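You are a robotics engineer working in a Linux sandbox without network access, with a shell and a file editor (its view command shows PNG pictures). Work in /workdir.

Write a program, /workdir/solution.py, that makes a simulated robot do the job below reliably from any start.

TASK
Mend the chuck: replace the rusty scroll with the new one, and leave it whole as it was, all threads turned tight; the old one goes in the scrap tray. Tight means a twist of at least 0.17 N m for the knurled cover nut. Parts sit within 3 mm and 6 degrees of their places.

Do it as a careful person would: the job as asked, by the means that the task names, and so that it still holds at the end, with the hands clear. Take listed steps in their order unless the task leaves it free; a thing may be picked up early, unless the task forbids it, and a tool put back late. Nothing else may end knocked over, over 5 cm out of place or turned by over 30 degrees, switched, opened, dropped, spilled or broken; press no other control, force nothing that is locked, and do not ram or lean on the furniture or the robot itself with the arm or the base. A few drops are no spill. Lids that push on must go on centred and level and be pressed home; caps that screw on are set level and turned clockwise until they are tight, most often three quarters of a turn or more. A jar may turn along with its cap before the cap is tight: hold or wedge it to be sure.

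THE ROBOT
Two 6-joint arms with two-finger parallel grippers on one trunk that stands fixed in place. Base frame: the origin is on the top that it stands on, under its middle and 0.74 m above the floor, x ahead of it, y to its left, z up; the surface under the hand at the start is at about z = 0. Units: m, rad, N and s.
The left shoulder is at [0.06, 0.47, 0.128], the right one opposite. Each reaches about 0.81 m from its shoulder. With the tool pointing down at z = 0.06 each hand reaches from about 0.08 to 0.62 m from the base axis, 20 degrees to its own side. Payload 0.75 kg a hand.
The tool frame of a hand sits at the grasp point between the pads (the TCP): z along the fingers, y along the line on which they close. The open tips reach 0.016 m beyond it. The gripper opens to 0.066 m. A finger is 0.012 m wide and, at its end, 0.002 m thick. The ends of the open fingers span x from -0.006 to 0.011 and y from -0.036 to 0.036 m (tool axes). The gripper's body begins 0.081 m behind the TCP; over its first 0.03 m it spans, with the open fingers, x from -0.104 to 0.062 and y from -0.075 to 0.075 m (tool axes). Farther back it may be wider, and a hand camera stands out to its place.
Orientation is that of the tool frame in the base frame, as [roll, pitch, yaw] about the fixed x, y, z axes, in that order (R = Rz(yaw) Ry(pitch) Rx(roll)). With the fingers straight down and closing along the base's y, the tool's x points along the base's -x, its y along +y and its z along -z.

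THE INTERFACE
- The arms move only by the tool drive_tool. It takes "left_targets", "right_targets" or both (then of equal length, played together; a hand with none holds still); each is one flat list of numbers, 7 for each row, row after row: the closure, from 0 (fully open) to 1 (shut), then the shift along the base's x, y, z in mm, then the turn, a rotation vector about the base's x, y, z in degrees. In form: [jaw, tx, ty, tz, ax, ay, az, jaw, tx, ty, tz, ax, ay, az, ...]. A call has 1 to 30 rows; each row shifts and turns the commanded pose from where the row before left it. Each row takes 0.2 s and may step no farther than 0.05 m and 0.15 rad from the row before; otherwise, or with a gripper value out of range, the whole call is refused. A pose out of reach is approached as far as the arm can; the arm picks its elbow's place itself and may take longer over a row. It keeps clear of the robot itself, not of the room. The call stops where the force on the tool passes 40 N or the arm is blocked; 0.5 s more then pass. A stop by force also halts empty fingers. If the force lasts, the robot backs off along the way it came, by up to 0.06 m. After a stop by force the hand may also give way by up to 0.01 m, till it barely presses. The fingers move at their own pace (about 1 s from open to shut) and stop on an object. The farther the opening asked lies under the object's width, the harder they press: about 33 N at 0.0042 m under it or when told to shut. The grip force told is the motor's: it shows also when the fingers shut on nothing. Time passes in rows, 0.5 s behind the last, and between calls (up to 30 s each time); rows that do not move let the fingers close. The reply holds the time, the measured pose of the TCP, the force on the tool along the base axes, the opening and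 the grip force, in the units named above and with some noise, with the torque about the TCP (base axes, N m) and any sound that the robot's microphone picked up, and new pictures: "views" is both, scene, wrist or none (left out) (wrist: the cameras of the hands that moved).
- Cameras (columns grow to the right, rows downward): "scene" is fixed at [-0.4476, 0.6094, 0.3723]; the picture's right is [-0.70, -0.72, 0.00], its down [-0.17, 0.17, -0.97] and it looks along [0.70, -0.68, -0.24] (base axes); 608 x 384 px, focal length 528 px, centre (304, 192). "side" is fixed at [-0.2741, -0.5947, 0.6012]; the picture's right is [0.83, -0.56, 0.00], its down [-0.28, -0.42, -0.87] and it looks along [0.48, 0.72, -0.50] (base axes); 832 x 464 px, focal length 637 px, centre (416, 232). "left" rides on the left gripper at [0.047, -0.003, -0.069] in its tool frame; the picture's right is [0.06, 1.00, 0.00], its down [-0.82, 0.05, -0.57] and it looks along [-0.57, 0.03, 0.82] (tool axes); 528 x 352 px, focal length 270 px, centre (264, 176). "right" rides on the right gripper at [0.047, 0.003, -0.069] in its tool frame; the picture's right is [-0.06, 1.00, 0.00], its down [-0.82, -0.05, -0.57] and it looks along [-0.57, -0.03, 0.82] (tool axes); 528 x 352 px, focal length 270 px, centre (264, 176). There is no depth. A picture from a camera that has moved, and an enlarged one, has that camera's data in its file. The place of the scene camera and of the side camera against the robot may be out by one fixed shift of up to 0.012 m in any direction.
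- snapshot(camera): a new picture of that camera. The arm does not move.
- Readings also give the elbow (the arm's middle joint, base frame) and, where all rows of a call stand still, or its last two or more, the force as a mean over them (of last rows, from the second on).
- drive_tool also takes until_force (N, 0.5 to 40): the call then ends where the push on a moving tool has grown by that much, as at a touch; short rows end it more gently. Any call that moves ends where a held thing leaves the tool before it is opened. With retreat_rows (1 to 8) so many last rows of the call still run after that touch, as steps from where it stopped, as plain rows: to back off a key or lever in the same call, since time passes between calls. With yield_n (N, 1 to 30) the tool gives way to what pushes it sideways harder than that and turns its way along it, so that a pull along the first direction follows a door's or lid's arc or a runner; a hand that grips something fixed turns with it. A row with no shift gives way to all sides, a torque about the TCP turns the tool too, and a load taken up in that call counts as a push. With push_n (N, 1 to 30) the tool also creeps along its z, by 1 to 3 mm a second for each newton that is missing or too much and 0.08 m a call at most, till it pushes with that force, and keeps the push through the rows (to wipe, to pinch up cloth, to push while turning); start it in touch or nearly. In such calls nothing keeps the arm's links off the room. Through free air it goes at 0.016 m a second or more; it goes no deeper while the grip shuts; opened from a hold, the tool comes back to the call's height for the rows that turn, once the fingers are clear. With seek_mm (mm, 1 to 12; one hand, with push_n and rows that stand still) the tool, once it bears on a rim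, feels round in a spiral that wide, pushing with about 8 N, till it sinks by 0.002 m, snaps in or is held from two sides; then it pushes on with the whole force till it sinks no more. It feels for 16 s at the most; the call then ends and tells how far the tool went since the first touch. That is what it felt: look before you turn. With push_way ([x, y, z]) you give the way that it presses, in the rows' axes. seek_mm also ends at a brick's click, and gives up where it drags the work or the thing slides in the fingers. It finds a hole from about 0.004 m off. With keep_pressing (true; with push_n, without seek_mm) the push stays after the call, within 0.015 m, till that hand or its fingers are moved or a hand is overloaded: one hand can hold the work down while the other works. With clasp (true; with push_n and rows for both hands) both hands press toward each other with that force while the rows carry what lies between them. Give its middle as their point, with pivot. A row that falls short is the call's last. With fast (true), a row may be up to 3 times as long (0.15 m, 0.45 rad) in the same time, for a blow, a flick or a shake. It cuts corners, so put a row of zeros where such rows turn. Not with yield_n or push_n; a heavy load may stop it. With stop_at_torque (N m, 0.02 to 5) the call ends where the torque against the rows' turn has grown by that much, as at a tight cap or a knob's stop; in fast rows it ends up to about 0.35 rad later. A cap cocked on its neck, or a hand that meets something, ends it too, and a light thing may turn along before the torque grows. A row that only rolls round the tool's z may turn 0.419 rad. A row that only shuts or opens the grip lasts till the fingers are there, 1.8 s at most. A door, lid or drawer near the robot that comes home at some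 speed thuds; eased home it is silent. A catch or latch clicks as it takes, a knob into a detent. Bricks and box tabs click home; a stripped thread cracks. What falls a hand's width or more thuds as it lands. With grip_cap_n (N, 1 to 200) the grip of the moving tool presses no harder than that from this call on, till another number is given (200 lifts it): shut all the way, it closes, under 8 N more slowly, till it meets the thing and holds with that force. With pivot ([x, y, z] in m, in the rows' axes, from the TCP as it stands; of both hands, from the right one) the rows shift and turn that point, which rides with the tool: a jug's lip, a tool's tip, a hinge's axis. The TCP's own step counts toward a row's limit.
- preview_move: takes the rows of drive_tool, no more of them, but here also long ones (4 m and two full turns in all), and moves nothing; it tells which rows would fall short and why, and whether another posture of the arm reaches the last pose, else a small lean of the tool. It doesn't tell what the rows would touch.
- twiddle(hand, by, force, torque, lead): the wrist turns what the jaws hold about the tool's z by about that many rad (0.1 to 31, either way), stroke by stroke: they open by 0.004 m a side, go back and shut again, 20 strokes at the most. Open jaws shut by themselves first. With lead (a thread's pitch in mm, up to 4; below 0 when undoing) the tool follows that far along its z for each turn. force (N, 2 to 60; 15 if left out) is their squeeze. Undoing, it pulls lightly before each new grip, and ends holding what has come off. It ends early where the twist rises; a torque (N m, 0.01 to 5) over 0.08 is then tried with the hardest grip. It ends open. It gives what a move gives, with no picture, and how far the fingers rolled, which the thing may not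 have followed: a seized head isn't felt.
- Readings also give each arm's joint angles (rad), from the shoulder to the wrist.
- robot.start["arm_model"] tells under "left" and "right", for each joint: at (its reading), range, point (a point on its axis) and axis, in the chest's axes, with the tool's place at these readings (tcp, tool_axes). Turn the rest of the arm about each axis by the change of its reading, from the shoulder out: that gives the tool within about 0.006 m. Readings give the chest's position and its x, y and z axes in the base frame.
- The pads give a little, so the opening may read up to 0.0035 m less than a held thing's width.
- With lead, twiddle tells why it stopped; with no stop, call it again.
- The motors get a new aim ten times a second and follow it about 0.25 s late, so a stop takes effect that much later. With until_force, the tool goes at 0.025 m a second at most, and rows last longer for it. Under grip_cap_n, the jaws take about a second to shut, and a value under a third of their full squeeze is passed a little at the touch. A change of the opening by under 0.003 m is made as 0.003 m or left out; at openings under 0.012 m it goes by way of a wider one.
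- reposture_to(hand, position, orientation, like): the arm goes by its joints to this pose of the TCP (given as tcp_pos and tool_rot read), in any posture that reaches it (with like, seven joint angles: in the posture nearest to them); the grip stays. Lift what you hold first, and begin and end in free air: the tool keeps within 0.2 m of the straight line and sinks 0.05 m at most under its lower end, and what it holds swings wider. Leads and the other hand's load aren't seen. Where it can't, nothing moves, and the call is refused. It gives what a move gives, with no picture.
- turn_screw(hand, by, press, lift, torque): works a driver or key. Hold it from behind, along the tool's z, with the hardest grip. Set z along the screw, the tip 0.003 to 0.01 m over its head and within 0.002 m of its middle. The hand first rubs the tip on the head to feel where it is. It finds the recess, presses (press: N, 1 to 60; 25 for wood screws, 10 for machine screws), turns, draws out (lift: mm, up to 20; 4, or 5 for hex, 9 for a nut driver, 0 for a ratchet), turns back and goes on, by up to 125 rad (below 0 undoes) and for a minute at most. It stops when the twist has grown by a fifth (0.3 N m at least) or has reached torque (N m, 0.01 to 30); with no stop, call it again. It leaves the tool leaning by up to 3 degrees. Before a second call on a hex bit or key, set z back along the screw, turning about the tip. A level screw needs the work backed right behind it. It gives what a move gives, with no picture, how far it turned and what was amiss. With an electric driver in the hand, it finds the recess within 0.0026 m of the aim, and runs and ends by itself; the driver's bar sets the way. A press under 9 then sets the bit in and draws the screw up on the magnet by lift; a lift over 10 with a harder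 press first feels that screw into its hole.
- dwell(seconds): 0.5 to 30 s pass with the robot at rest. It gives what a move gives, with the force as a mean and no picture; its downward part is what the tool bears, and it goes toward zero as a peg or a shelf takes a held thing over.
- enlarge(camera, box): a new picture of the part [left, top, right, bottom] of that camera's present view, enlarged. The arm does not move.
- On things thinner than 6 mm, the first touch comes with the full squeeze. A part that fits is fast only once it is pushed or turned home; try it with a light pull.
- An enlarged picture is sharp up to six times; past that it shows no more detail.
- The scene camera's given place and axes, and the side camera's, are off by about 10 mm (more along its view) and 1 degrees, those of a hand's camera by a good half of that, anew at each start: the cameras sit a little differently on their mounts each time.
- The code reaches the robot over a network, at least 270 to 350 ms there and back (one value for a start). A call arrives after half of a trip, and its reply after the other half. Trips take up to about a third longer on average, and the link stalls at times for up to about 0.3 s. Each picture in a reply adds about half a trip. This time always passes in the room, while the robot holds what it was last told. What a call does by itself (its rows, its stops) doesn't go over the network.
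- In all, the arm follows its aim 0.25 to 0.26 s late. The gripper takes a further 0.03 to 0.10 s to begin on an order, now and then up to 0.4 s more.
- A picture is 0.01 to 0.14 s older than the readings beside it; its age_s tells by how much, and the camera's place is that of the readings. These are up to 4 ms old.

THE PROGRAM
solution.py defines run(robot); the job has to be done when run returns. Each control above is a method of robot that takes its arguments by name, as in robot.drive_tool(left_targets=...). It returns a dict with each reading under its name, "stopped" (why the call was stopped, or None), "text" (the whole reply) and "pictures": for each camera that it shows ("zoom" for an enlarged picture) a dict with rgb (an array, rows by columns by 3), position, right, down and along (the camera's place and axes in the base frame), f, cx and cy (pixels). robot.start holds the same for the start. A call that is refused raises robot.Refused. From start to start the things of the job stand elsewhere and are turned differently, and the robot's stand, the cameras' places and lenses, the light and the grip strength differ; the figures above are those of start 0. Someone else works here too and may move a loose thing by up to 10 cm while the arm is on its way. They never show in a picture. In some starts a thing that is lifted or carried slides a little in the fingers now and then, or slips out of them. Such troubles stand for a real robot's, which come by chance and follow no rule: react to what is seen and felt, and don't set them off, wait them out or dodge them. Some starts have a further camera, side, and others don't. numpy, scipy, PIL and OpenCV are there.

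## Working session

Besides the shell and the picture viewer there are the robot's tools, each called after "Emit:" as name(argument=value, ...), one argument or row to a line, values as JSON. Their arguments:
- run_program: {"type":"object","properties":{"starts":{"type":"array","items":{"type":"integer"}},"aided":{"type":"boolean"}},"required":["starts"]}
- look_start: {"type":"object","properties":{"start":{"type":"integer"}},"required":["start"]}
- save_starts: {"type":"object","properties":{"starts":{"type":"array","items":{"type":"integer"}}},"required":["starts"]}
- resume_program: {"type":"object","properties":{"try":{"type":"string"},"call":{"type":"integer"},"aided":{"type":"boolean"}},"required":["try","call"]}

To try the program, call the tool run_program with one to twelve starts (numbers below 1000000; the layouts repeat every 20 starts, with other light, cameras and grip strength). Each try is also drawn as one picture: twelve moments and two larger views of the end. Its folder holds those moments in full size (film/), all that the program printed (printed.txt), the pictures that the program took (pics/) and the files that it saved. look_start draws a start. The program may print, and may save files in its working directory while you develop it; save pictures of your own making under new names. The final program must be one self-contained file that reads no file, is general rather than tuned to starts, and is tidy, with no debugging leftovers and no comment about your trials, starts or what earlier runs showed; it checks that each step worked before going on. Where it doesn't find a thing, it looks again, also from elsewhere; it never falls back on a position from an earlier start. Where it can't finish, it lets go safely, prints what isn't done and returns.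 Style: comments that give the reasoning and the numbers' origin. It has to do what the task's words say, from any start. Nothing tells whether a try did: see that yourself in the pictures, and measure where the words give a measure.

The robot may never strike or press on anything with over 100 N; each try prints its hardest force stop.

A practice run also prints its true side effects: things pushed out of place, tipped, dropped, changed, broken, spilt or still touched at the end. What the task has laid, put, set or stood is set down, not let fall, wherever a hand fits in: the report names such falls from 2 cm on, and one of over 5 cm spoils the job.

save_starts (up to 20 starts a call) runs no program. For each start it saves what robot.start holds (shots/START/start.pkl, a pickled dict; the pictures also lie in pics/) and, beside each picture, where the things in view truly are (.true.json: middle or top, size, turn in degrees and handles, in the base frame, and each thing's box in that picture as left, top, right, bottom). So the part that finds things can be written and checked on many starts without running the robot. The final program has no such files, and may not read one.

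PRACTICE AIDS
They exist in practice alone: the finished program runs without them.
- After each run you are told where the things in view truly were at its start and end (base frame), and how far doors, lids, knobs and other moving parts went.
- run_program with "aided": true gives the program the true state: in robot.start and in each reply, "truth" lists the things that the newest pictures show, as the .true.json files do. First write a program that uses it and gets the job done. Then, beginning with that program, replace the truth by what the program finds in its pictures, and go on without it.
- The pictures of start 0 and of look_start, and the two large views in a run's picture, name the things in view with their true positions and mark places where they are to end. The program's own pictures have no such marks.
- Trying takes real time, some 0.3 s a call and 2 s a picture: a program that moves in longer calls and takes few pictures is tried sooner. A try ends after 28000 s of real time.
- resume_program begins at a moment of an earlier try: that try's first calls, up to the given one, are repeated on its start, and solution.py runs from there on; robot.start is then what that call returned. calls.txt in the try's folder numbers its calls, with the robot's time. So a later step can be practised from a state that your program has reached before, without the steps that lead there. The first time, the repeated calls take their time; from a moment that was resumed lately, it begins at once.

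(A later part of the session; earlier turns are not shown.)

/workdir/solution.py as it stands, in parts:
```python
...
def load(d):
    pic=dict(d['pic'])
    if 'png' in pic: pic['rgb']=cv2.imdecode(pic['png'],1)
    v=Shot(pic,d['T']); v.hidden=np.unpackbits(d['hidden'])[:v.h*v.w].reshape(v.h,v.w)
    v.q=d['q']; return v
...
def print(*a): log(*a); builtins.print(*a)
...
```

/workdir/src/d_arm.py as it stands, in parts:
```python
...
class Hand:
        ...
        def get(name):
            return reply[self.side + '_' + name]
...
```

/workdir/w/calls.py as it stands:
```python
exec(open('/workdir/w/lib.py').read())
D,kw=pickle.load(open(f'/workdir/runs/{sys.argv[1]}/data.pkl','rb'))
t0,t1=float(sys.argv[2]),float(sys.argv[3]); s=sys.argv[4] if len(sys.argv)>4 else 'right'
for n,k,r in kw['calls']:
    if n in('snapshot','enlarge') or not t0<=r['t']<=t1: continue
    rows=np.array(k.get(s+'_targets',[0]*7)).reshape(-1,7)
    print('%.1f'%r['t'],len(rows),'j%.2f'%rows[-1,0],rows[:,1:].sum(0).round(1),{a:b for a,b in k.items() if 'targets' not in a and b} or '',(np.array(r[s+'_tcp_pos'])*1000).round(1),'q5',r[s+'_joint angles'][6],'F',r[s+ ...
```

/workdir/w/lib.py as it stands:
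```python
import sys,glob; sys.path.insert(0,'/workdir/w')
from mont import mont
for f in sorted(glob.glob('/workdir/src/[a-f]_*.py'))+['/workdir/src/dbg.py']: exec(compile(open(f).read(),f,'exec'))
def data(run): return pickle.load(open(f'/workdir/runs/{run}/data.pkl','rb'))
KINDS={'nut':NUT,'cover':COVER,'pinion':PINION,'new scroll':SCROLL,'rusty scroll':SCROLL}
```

View /workdir/runs/027_start1/film.png

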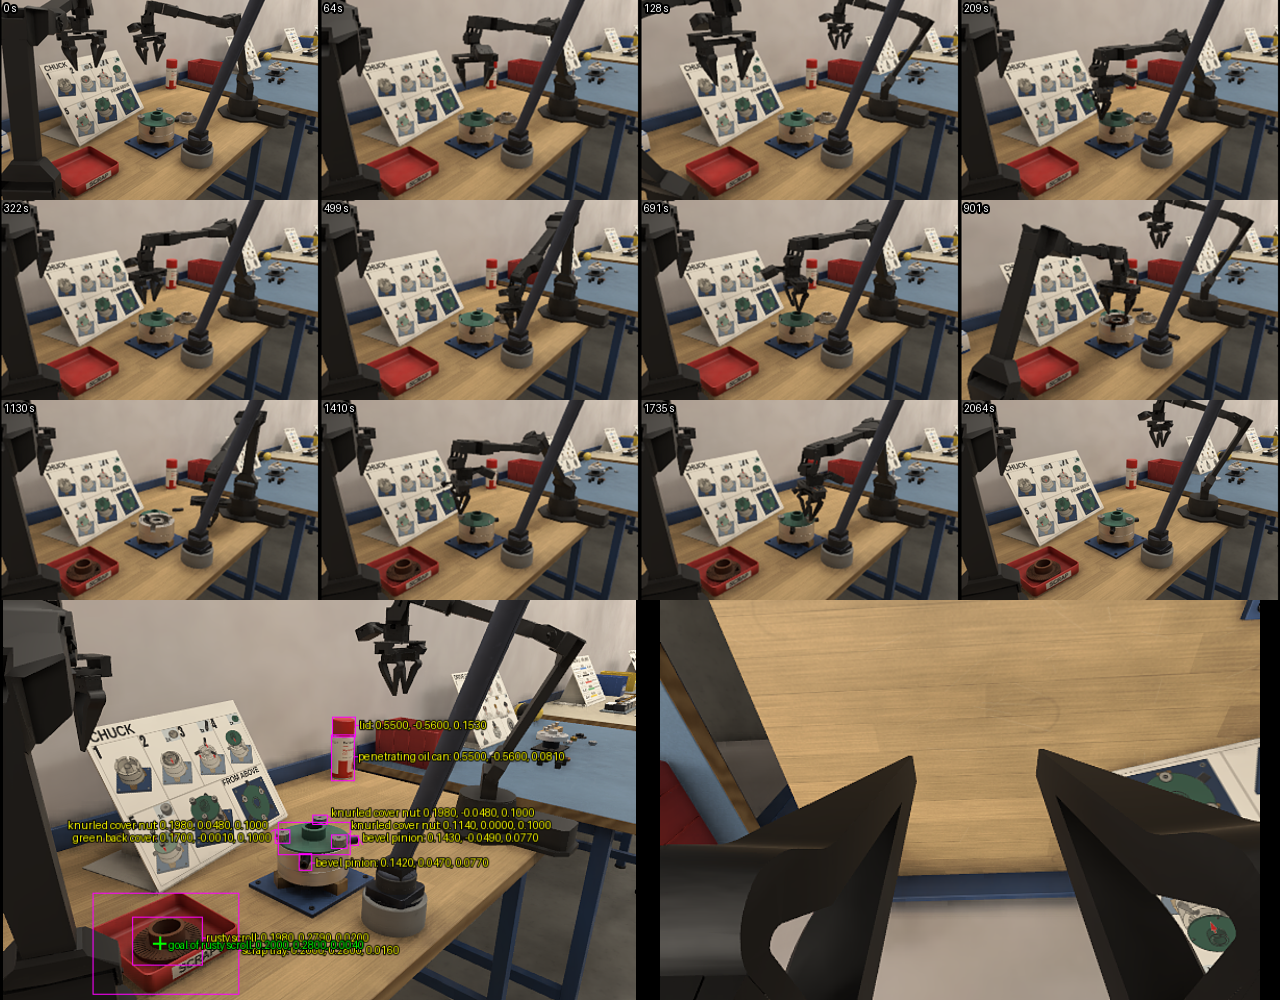

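```bash
cd /workdir && grep -n "" runs/027_start1/log.txt | sed -n '/== 15/,$p' | grep -v STOP.stopped | cut -d: -f2- | cut -c1-150 | head -60; grep stroke runs/027_start1/log.txt | head -9;  python3 w/calls.py 027_start1 1086 1097 | cut -c1-200; python3 - <<'EOF'
import pickle
D,kw=pickle.load(open('/workdir/runs/027_start1/data.pkl','rb'))
print({r['stopped'][14:] for n,k,r in kw['calls'] if r.get('stopped')})
EOF
head -5 runs/027_start1/calls.txt
```

```text
 1343 #827  == 15 screw on nut 1 cp call 827
 1349 #830  inspect nut ok pic70 s0.92/104 [320.2 -25.3 -2.9 y30 t0.1] true [322 -33   8] y49 t0 d[-0.5 -0.4 -2.9]
 1362 #842   measure_held pic71 s0.57/75 rel [ 2.5  0.1 16.6] 1.3 [322.1 -23.4 24.2 y30 t1.9] true [323 -31  32] y49 t1
 1369 #844   measure_held pic72 s0.47/74 rel [ 2.6  0.  16.1] 1.6 [195.7 55.9 135.0 y171 t1.8] true [198  49 143] y-170 t1
 1378 #852   touch True e[ 0.3 -0.4  8.3] Fz -4.1
 1397 #854   touch True e[0.6 1.2 6.1] Fz 4.9
 1397 #855   measure_held pic73 s0.47/76 rel [ 1.  -0.  17.4] 2.0 [195.3 55.4 96.8 y170 t1.3] true [198  48 106] y-169 t0
 1397 #855  enter ok
 1424 #869  stroke 5.6->26.52  Tz 0.08 e[-0.2  1.8 23.8] F[ 4. 13.  3.]
 1443 #879  stroke 5.6->20.94  Tz 0.08 e[ 0.1  0.3 23.1] F[2. 4. 5.]
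 1462 #890  stroke 5.6->15.36  Tz 0.10 e[ 0.2 -0.3 22.3] F[ 5. 16.  1.]
 1480 #900  stroke 5.6->9.78  Tz 0.10 e[ 0.3 -1.6 23.1] F[3. 7. 6.]
 1496 #909  stroke 5.6->4.18  Tz 0.08 e[ 0.2 -1.1 19.8] F[-1. -1.  1.]
 1522 #920  stroke 5.6->-0.63 STOP Tz -0.31 e[-0.1  0.1 23.3] F[2. 7. 3.]
 1540 #933  stroke 0.5->-0.12 STOP Tz -0.25 e[ 1.7  1.7 22. ] F[2. 8. 4.]
 1555 #943  stroke 0.5->-0.49  Tz 0.43 e[ 0.4 -0.1 19.2] F[ 7. 14.  0.]
 1568 #954  stroke 5.6->-0.08 STOP Tz -0.29 e[ 1.1  0.6 20.6] F[-0.  6.  2.]
 1587 #967  stroke 0.5->-0.49  Tz 0.28 e[ 5.7  2.3 23.6] F[ 6. 12.  5.]
 1598 #976  stroke 5.6->-0.08 STOP Tz -0.36 e[ 1.   0.4 21. ] F[-1. -1. -0.]
 1615 #990  stroke 0.5->-0.13 STOP Tz -0.23 e[ 0.6  0.  18.5] F[ 1. 10.  5.]
 1629 #1001  stroke 0.5->-0.16 STOP Tz -0.23 e[-0.9 -1.3 19.5] F[ 3. 10.  4.]
 1632 #1003  == 16 screw on nut 2 cp call 1003
 1643 #1007  inspect nut ok pic74 s0.95/104 [102.9 -135.9 1.5 y91 t0.1] true [ 104 -143    8] y112 t0 d[ 0.2 -0.1  1.5]
 1657 #1020   measure_held pic75 s0.60/77 rel [ 0.5  0.  18.9] -0.6 [101.5 -136.6 23.1 y91 t1.0] true [ 102 -143   32] y111 t0
 1668 #1023   measure_held pic76 s0.53/77 rel [ 0.2  0.1 19.2] -0.4 [114.7 3.8 127.6 y-9 t0.6] true [116  -3 136] y11 t1
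 1684 #1035   touch True e[-0.2  0.3  5.5] Fz -0.7
 1684 #1036   measure_held pic77 s0.58/77 rel [-0.2  0.1 19.8] 0.3 [112.4 6.2 97.0 y-8 t0.0] true [115   0 106] y11 t0
 1684 #1036  enter ok
 1706 #1047  stroke 5.6->26.51  Tz 0.09 e[ 0.3 -1.1 20.8] F[-0. -2.  4.]
 1725 #1058  stroke 5.6->20.92  Tz 0.08 e[-0.1  0.4 21.8] F[ 0. -1.  1.]
 1743 #1068  stroke 5.6->15.33  Tz 0.09 e[-0.2  0.8 23. ] F[1. 5. 7.]
 1760 #1078  stroke 5.6->9.74  Tz 0.12 e[-0.2  0.2 22. ] F[ 2. 11.  0.]
 1779 #1088  stroke 5.6->4.15  Tz 0.09 e[ 0.1 -0.6 19. ] F[1. 5. 7.]
 1808 #1101  stroke 5.6->-0.36 STOP Tz -0.23 e[ 0.9  0.4 19. ] F[-0. -0. -0.]
 1826 #1112  stroke 0.5->-0.29 STOP Tz -0.29 e[ 0.2  1.  17.2] F[ 0.  1. -0.]
 1842 #1125  stroke 0.5->-0.37 STOP Tz -0.27 e[ 0.5  1.4 20.4] F[1. 1. 0.]
 1845 #1127  == 17 screw on nut 3 cp call 1127
 1855 #1131  inspect nut ok pic78 s0.90/104 [240.5 -127.9 -0.9 y61 t0.1] true [ 240 -135    8] y81 t0 d[ 0.5 -0.2 -0.9]
 1868 #1143   measure_held pic79 s0.50/76 rel [ 0.2 -0.  18. ] 0.1 [240.4 -127.4 24.1 y61 t0.4] true [ 241 -136   32] y82 t0
 1878 #1146   measure_held pic80 s0.54/76 rel [ 0.4 -0.1 17.8] -0.3 [198.0 -44.0 130.3 y-100 t0.5] true [199 -51 138] y-79 t0
 1893 #1158   touch True e[0.4 0.7 6. ] Fz -0.1
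 1893 #1159   measure_held pic81 s0.53/76 rel [-0.2 -0.  17.5] 0.9 [196.7 -40.7 98.4 y-99 t0.8] true [198 -48 106] y-75 t0
 1893 #1159  enter ok
 1920 #1171  stroke 5.6->26.50  Tz 0.09 e[ 0.  -0.4 23. ] F[3. 8. 0.]
 1939 #1182  stroke 5.6->20.92  Tz 0.09 e[ 0.2 -0.2 22.6] F[1. 6. 6.]
 1958 #1192  stroke 5.6->15.33  Tz 0.13 e[ 0.2 -1.  20.1] F[0. 3. 8.]
 1978 #1204  stroke 5.6->9.75  Tz 0.11 e[ 0.1  0.1 20.3] F[ 1.  6. -0.]
 1996 #1214  stroke 5.6->4.15  Tz 0.10 e[ 0.1 -0.4 20.1] F[-1.  1.  3.]
 2019 #1225  stroke 5.6->-0.48 STOP Tz -0.30 e[-0.3  0.4 19. ] F[-2. -3. -2.]
 2035 #1236  stroke 0.5->-0.09 STOP Tz -0.20 e[ 0.8  1.1 20.2] F[1. 1. 1.]
 2048 #1246  stroke 0.5->-0.15 STOP Tz -0.23 e[ 0.8  1.2 18.7] F[-1. -2. -3.]
 2064 #1250  DONE 1616s real
  158 #73  stroke -0.5->0.50  Tz -0.08 e[ 1.1 -1.5 16.6] F[-2. -3. -0.]
  173 #83  stroke -5.6->6.09  Tz -0.10 e[ 0.  -0.4 21.8] F[0. 2. 4.]
  192 #94  stroke -5.6->11.68  Tz -0.07 e[ 0.1 -0.4 22.5] F[ 2. 11.  9.]
  209 #102  stroke -5.6->17.26  Tz -0.07 e[-0.4 -1.1 22.7] F[4. 9. 0.]
  229 #114  stroke -5.6->22.85  Tz -0.10 e[-0.2 -0.9 22.4] F[-3. -8.  1.]
  249 #126  stroke -5.6->28.44  Tz -0.03 e[ 0.3  0.2 25.5] F[4. 9. 7.]
  268 #136  stroke -5.6->34.04  Tz -0.09 e[-0.2 -0.7 22.6] F[0. 0. 2.]
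  288 #148  stroke -5.6->39.63  Tz -0.06 e[-0.2 -0.3 23.4] F[ 0. -1.  4.]
  345 #179  stroke -0.5->0.50  Tz -0.09 e[ 0.1 -0.  18.1] F[ 1. -2. -3.]
1086.6 2 j0.45 [ -4.9  -7.9 -27.4  -0.6  -1.4  -0.8]  [  81.9 -206.9   49.2] q5 2.562 F [0.0, 1.8, 3.0] Tz 0.04 w 0.0356 0.1  
1087.6 1 j0.45 [  2.    0.2 -13.9  -0.7  -0.1  -0.3]  [  82.1 -205.8   35.9] q5 2.564 F [-1.1, 2.1, 3.9] Tz -0.04 w 0.0356 0.1  
1088.7 1 j0.45 [ 0.7 -0.9 -8.4  0.  -0.1  0. ]  [  82.1 -205.9   27.6] q5 2.564 F [-0.6, 1.4, 2.7] Tz -0.1 w 0.0356 0.1  
1089.7 1 j0.45 [ 0.9 -0.7 -6.1  0.  -0.1 -0.2]  [  84.4 -207.4   20.9] q5 2.564 F [-0.2, 1.3, 3.3] Tz 0.03 w 0.0356 0.2  
1090.7 1 j0.45 [-2.   1.4 -2.3  0.1  0.2  0.1]  [  84.3 -207.9   17.9] q5 2.566 F [0.8, -1.5, 2.2] Tz 0.08 w 0.0356 0.0  
1091.8 1 j0.45 [-1.2  1.2 -2.4  0.3  0.   0.1]  [  84.3 -207.8   17. ] q5 2.569 F [0.8, -2.4, 12.7] Tz 0.01 w 0.0351 0.1  
1092.8 1 j0.45 [-1.2  1.  -1.4  0.3  0.1  0.4]  [  84.5 -207.6   17. ] q5 2.56 F [2.3, -2.6, 18.0] Tz 0.14 w 0.0356 0.1  
1093.8 1 j0.45 [-1.   5.   0.8  0.6  0.  -0.2]  [  84.5 -207.6   16.9] q5 2.559 F [3.9, -13.8, 20.7] Tz 0.19 w 0.0356 1.0  
1094.9 1 j0.45 [-1.4  0.8 -1.3 -0.   0.1 -0.2]  [  84.6 -207.7   16.9] q5 2.566 F [6.5, -19.8, 28.0] Tz 0.45 w 0.0359 1.6  
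1096.0 2 j1.00 [0. 0. 0. 0. 0. 0.]  [  84.3 -205.7   17.1] q5 2.58 F [1.2, 1.2, 0.3] Tz 0.0 w 0.0307 0.0 row 1 (right hand): the force on the tool passed its limit at 40 N (the reading 
{' 7 (right hand): the torque grew by the amount asked; the commanded pose is now the measured one', " 7 (right hand): the force on the tool changed by as much as was asked; the commanded pose now lies on the row's line, as far along as the tool got", ' 4 (right hand): the torque grew by the amount asked; the commanded pose is now the measured one', ' 8 (right hand): the torque grew by the amount asked; the commanded pose is now the measured one', " 8 (right hand): the force on the tool changed by as much as was asked; the commanded pose now lies on the row's line, as far along as the tool got", " 6 (left hand): the force on the tool changed by as much as was asked; the commanded pose now lies on the row's line, as far along as the tool got", " 3 (right hand): the force on the tool changed by as much as was asked; the commanded pose now lies on the row's line, as far along as the tool got", " 6 (right hand): the force on the tool changed by as much as was asked; the commanded pose now lies on the row's line, as far along as the tool got", " 15 (right hand): the force on the tool changed by as much as was asked; the commanded pose now lies on the row's line, as far along as the tool got", " 5 (right hand): the force on the tool changed by as much as was asked; the commanded pose now lies on the row's line, as far along as the tool got", " 17 (right hand): the force on the tool changed by as much as was asked; the commanded pose now lies on the row's line, as far along as the tool got", ' 1 (right hand): the force on the tool passed its limit at 40 N (the readings are from after the stop);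 the commanded pose is now the measured one', ' 3 (right hand): the torque grew by the amount asked; the commanded pose is now the measured one', ' 9 (right hand): the torque grew by the amount asked; the commanded pose is now the measured one', " 4 (right hand): the force on the tool changed by as much as was asked; the commanded pose now lies on the row's line, as far along as the tool got"}
1 2.8 s drive_tool
2 8.5 s drive_tool
3 9.7 s drive_tool
4 10.0 s snapshot
5 11.5 s drive_tool
```

```bash
cd /workdir && ls && wc -l src/*.py && cat mk.sh && cat src/a_geom.py src/b_vision.py
```

```text
__pycache__
mk.sh
old
pics
runs
shots
solution.py
src
start0
w
   78 src/a_geom.py
  194 src/b_vision.py
  135 src/c_shapes.py
  279 src/d_arm.py
  103 src/dbg.py
   64 src/e_table.py
  541 src/f_job.py
 1394 total
#!/bin/bash
# usage: mk.sh ["python line" ...]   (debug build)
cd /workdir; cat src/[a-f]_*.py src/dbg.py > solution.py; for l in "$@"; do if [ -f "$l" ]; then cat "$l"; else echo "$l"; fi >> solution.py; done; python3 -m py_compile solution.py
import dataclasses
import functools
import math

import cv2
import numpy as np
from scipy import ndimage
from scipy.optimize import least_squares
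from scipy.spatial.transform import Rotation

inv = np.linalg.inv
norm = np.linalg.norm
UP = np.array([0.0, 0.0, 1.0])


def turn(vector):
    return Rotation.from_rotvec(vector).as_matrix()


def turn_vector(R):
    return Rotation.from_matrix(R).as_rotvec()


def rigid(R=None, p=(0, 0, 0)):
    T = np.eye(4)
    T[:3, 3] = p
    if R is not None:
        T[:3, :3] = R
    return T


def apply(T, points):
    return np.asarray(points) @ T[:3, :3].T + T[:3, 3]


def shifted(T, by):
    return rigid(T[:3, :3], T[:3, 3] + by)


def gap(A, B):
    """Shift and turn (world axes) that take pose A to pose B."""
    return np.r_[B[:3, 3] - A[:3, 3], turn_vector(B[:3, :3] @ A[:3, :3].T)]


def nudged(T, by):
    return rigid(turn(by[3:]) @ T[:3, :3], T[:3, 3] + by[:3])


def level(angle):
    """The horizontal unit vector at this angle."""
    return np.array([math.cos(angle), math.sin(angle), 0.0])


def upright(p, yaw=0.0):
    return rigid(turn(UP * yaw), p)


def heading(T):
    return math.atan2(T[1, 0], T[0, 0])


def twist(A, B):
    """How far pose B is turned from pose A about their z."""
    M = A[:3, :3].T @ B[:3, :3]
    return math.atan2(M[1, 0] - M[0, 1], M[0, 0] + M[1, 1])


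def tilt(T):
    return math.acos(np.clip(T[2, 2], -1, 1))


def wrap(angle, period=2 * math.pi):
    return (angle + period / 2) % period - period / 2


def downward(p, yaw, lean=0.0):
    """Tool pose with the fingers down and the camera looking toward yaw; lean tips the fingers that way."""
    return rigid(turn(UP * yaw) @ turn([0, -lean, 0]) @ np.diag([-1.0, 1.0, -1.0]), p)


ANY, GREEN, BLUE, DARK, GREY, RED = range(6)


class Shot:
    """A picture together with the pose T of its camera."""

    def __init__(self, picture, T):
        self.rgb = np.ascontiguousarray(picture['rgb'])
        self.img = cv2.GaussianBlur(self.rgb.astype(np.float32), (0, 0), 0.7)
        self.f = picture['f']
        self.centre = np.array([picture['cx'], picture['cy']]) - 0.5
        self.T = T
        self.h, self.w = self.rgb.shape[:2]
        self.hidden = np.zeros((self.h, self.w), np.uint8)
        logs = np.log(self.img + 10)
        r, g, b = logs[..., 0], logs[..., 1], logs[..., 2]
        self.cues = np.dstack([np.clip(np.minimum(g - r, g - b + 0.12), -0.03, 0.18) * 400,
                               np.clip(b - np.maximum(r, g), -0.05, 0.2) * 300,
                               -np.clip(logs.mean(2), 3.6, 4.7) * 80,
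                               np.clip(b - r, -0.6, -0.1) * 150]).astype(np.float32)

    def colours(self):
        """Masks of the materials. Colour is taken against the table's own, which cancels the camera's cast."""
        logs = np.log(cv2.GaussianBlur(self.img, (0, 0), 0.8) + 10)
        red, yellow, light = logs[..., 0] - logs[..., 1], logs[..., 1] - logs[..., 2], logs.mean(2)
        table = (abs(red - 0.19) < 0.13) & (abs(yellow - 0.36) < 0.17) & (light > 4.3)
        usual = [np.median(c[table]) for c in (red, yellow, light)] if table.mean() > 0.03 else (0.19, 0.34, 4.9)
        red, yellow, light = red - usual[0], yellow - usual[1], light - usual[2]
        return {'wood': (abs(red) < 0.085) & (abs(yellow) < 0.14) & (light > -0.85),
                'steel': (yellow < -0.13) & (red > -0.3) & (red < 0.02) & (light > -0.65),
                'rust': (red > 0.09) & (red < 0.55) & (yellow < 0.1),
                'red': red > 0.55,
                'green': (red < -0.33) & (yellow > -0.4),
                'black': (light < -0.85) & (red < 0.05) & (red > -0.33) & (yellow < -0.14)}

    @property
    def eye(self):
        return self.T[:3, 3]

    def project(self, points):
        X = (np.asarray(points) - self.eye) @ self.T[:3, :3]
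        return self.f * X[..., :2] / np.maximum(X[..., 2:], 1e-4) + self.centre

    def ray(self, uv):
        uv = np.asarray(uv, float)
        return np.concatenate([(uv - self.centre) / self.f, np.ones(uv.shape[:-1] + (1,))], -1) @ self.T[:3, :3].T

    def at_height(self, uv, z):
        d = self.ray(uv)
        return self.eye + d * ((z - self.eye[2]) / np.minimum(d[..., 2:], -1e-3))

    @staticmethod
    def sample(image, uv):
        return cv2.remap(image, uv[..., 0].astype(np.float32), uv[..., 1].astype(np.float32),
                         cv2.INTER_LINEAR, borderMode=cv2.BORDER_REPLICATE)

    def hide(self, points):
        """Mask out what the hull of these points covers."""
        uv = np.clip(self.project(points), -5000, 5000).astype(np.int32)
        cv2.fillConvexPoly(self.hidden, cv2.convexHull(uv), 1)

    def sees(self, uv):
        i = np.clip(uv.round(), 0, [self.w - 1, self.h - 1]).astype(int)
        inside = (uv[..., 0] > 2) & (uv[..., 0] < self.w - 3) & (uv[..., 1] > 2) & (uv[..., 1] < self.h - 3)
        return inside & (self.hidden[i[..., 1], i[..., 0]] == 0)

    def edges(self, uv, normal, cue, reach):
        """Offsets along the outward normals of the best edges within reach (pixels), and which exist."""
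        along = np.c_[-normal[:, 1], normal[:, 0]][:, None]
        steps = np.arange(-reach - 1, reach + 1.01, 0.5)
        grid = uv[:, None] + steps[None, :, None] * normal[:, None]
        colour = sum(self.sample(self.img, grid + a * along) for a in (-1, 0, 1)) / 3
        change = norm(colour[:, 2:] - colour[:, :-2], axis=2)
        rows = np.arange(len(uv))
        weight = np.sqrt(change)
        if cue.any():
            like = sum(self.sample(self.cues, grid + a * along) for a in (-1, 1))[rows, :, np.maximum(cue - 1, 0)] / 2
            fall = cv2.dilate(np.maximum(like[:, :-2] - like[:, 2:], 0), np.ones((1, 3)))
            weight = np.where(cue[:, None] > 0, np.sqrt(weight * fall) * (fall > 2), weight)
        steps = steps[1:-1]
        peak = (change[:, 1:-1] >= change[:, 2:]) & (change[:, 1:-1] > change[:, :-2]) & (change[:, 1:-1] > 3)
        score = weight[:, 1:-1] * peak * np.exp(-0.5 * (steps[1:-1] / (0.8 * reach)) ** 2)
        i = score.argmax(1) + 1
        a, b, c = change[rows, i - 1], change[rows, i], change[rows, i + 1]
        return steps[i] + 0.25 * (a - c) / np.minimum(a - 2 * b + c, -1e-6), score.max(1) > 0


def pack(points, tangents, cue):
    return np.c_[points, tangents, np.full(len(points), cue)]


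def ring(centre, radius, n, cue=ANY, eye=None, low=None, hole=False):
    """A level circle; with low, the outline of a cylinder that reaches down to that height."""
    a = (np.arange(n) + 0.5) * 2 * np.pi / n
    out = np.c_[np.cos(a), np.sin(a), 0 * a]
    points = np.array(centre) + radius * out
    if low is not None:
        points[((eye - points) * out).sum(1) > 0, 2] = low
    return pack(points, np.cross(UP, out) * (-1 if hole else 1), cue)


def line(a, b, n, cue=ANY):
    a, b = np.array(a, float), np.array(b, float)
    return pack(a + (b - a) * (np.arange(n) + 0.5)[:, None] / n, np.tile((b - a) / norm(b - a), (n, 1)), cue)


def unhidden(outline, eye, cylinders):
    """The points that no upright cylinder (x, y, radius, bottom, top) hides from the eye."""
    P = outline[:, :3]
    d = eye - P
    rise = np.where(abs(d[:, 2]) < 1e-6, 1e-6, d[:, 2])
    hid = np.zeros(len(P), bool)
    for x, y, radius, z0, z1 in cylinders:
        t0, t1 = np.sort(np.clip((np.array([z0, z1]) - P[:, 2:]) / rise[:, None], 0, 1), 1).T
        w = np.array([x, y]) - P[:, :2]
        t = np.clip((w * d[:, :2]).sum(1) / ((d[:, :2] ** 2).sum(1) + 1e-12), t0, t1)
        hid |= (t1 > t0 + 1e-6) & (norm(w - t[:, None] * d[:, :2], axis=1) < radius)
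    return outline[~hid]


def measure(shot, shape, T, reach):
    """The shape's visible points at pose T, their normals in the picture, and the edges found there."""
    outline = shape(apply(inv(T), shot.eye))
    P = apply(T, outline[:, :3])
    uv = shot.project(P)
    keep = shot.sees(uv) & ((P - shot.eye) @ shot.T[:3, 2] > 0.01)
    P, uv, outline = P[keep], uv[keep], outline[keep]
    if len(P) == 0:
        return P, np.zeros((0, 2)), np.zeros(0), np.zeros(0, bool)
    t = shot.project(P + 1e-4 * outline[:, 3:6] @ T[:3, :3].T) - uv
    normal = np.c_[-t[:, 1], t[:, 0]] / (norm(t, axis=1, keepdims=True) + 1e-12)
    return (P, normal, *shot.edges(uv, normal, outline[:, 6].astype(int), reach))


class Fit:
    """Pose of a shape whose outline lies on the edges of one or more shots.

    prior is the expected pose and spread its standard deviations (shift, then turn; world axes).
    info is the inverse covariance that the edges give, score the share of the outline that is confirmed.
    """

    def __init__(self, shots, shape, prior, spread, reaches, start=None):
        T = prior if start is None else start
        pull = np.diag(1 / np.array(spread, float) ** 2)
        self.info = np.zeros((6, 6))
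        for reach in reaches:
            J, off = self.linearise(shots, shape, T, reach)
            if len(off) < 6:
                break
            x, x0 = np.zeros(6), gap(prior, T)
            for scale in np.geomspace(reach * 0.7, max(0.35, reach / 8), 6):
                w = 1 / (1 + ((off - J @ x) / scale) ** 2) ** 2 / max(0.7, reach / 3) ** 2
                self.info = J.T @ (J * w[:, None])
                x = np.linalg.solve(self.info + pull, J.T @ (w * off) - pull @ x0)
            T = nudged(T, x)
        found = [measure(shot, shape, T, 2.5) for shot in shots]
        self.T = T
        self.points = sum(len(m[0]) for m in found)
        self.hits = sum(int((ok & (abs(off) < 0.8)).sum()) for _, _, off, ok in found)
        self.score = self.hits / max(self.points, 1)

    @staticmethod
    def linearise(shots, shape, T, reach):
        slopes, offsets = [], []
        for shot in shots:
            P, normal, off, ok = measure(shot, shape, T, reach)
            P, normal, R = P[ok], normal[ok], shot.T[:3, :3]
            X = (P - shot.eye) @ R
            g = (shot.f / X[:, 2:] * np.c_[normal, -(normal * X[:, :2]).sum(1) / X[:, 2]]) @ R.T
            slopes.append(np.c_[g, np.cross(P - T[:3, 3], g)])
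            offsets.append(off[ok])
        return np.vstack(slopes), np.concatenate(offsets)


COARSE = (20, 14, 10, 7, 5, 3, 2, 2)
MEDIUM = (10, 7, 5, 3, 2, 2)
FINE = (5, 3, 2, 2)


def best_fit(shots, shape, prior, spread, reaches, tries=6, enough=0.9):
    """The best of several fits that start from scattered poses."""
    scatter = np.random.default_rng(0)
    best = None
    for i in range(tries):
        start = nudged(prior, scatter.normal(0, 0.4, 6) * spread * (i > 0))
        fit = Fit(shots, shape, prior, spread, reaches, start)
        if best is None or fit.score * math.sqrt(fit.points) > best.score * math.sqrt(best.points):
            best = fit
        if best.score > enough:
            break
    return best
```

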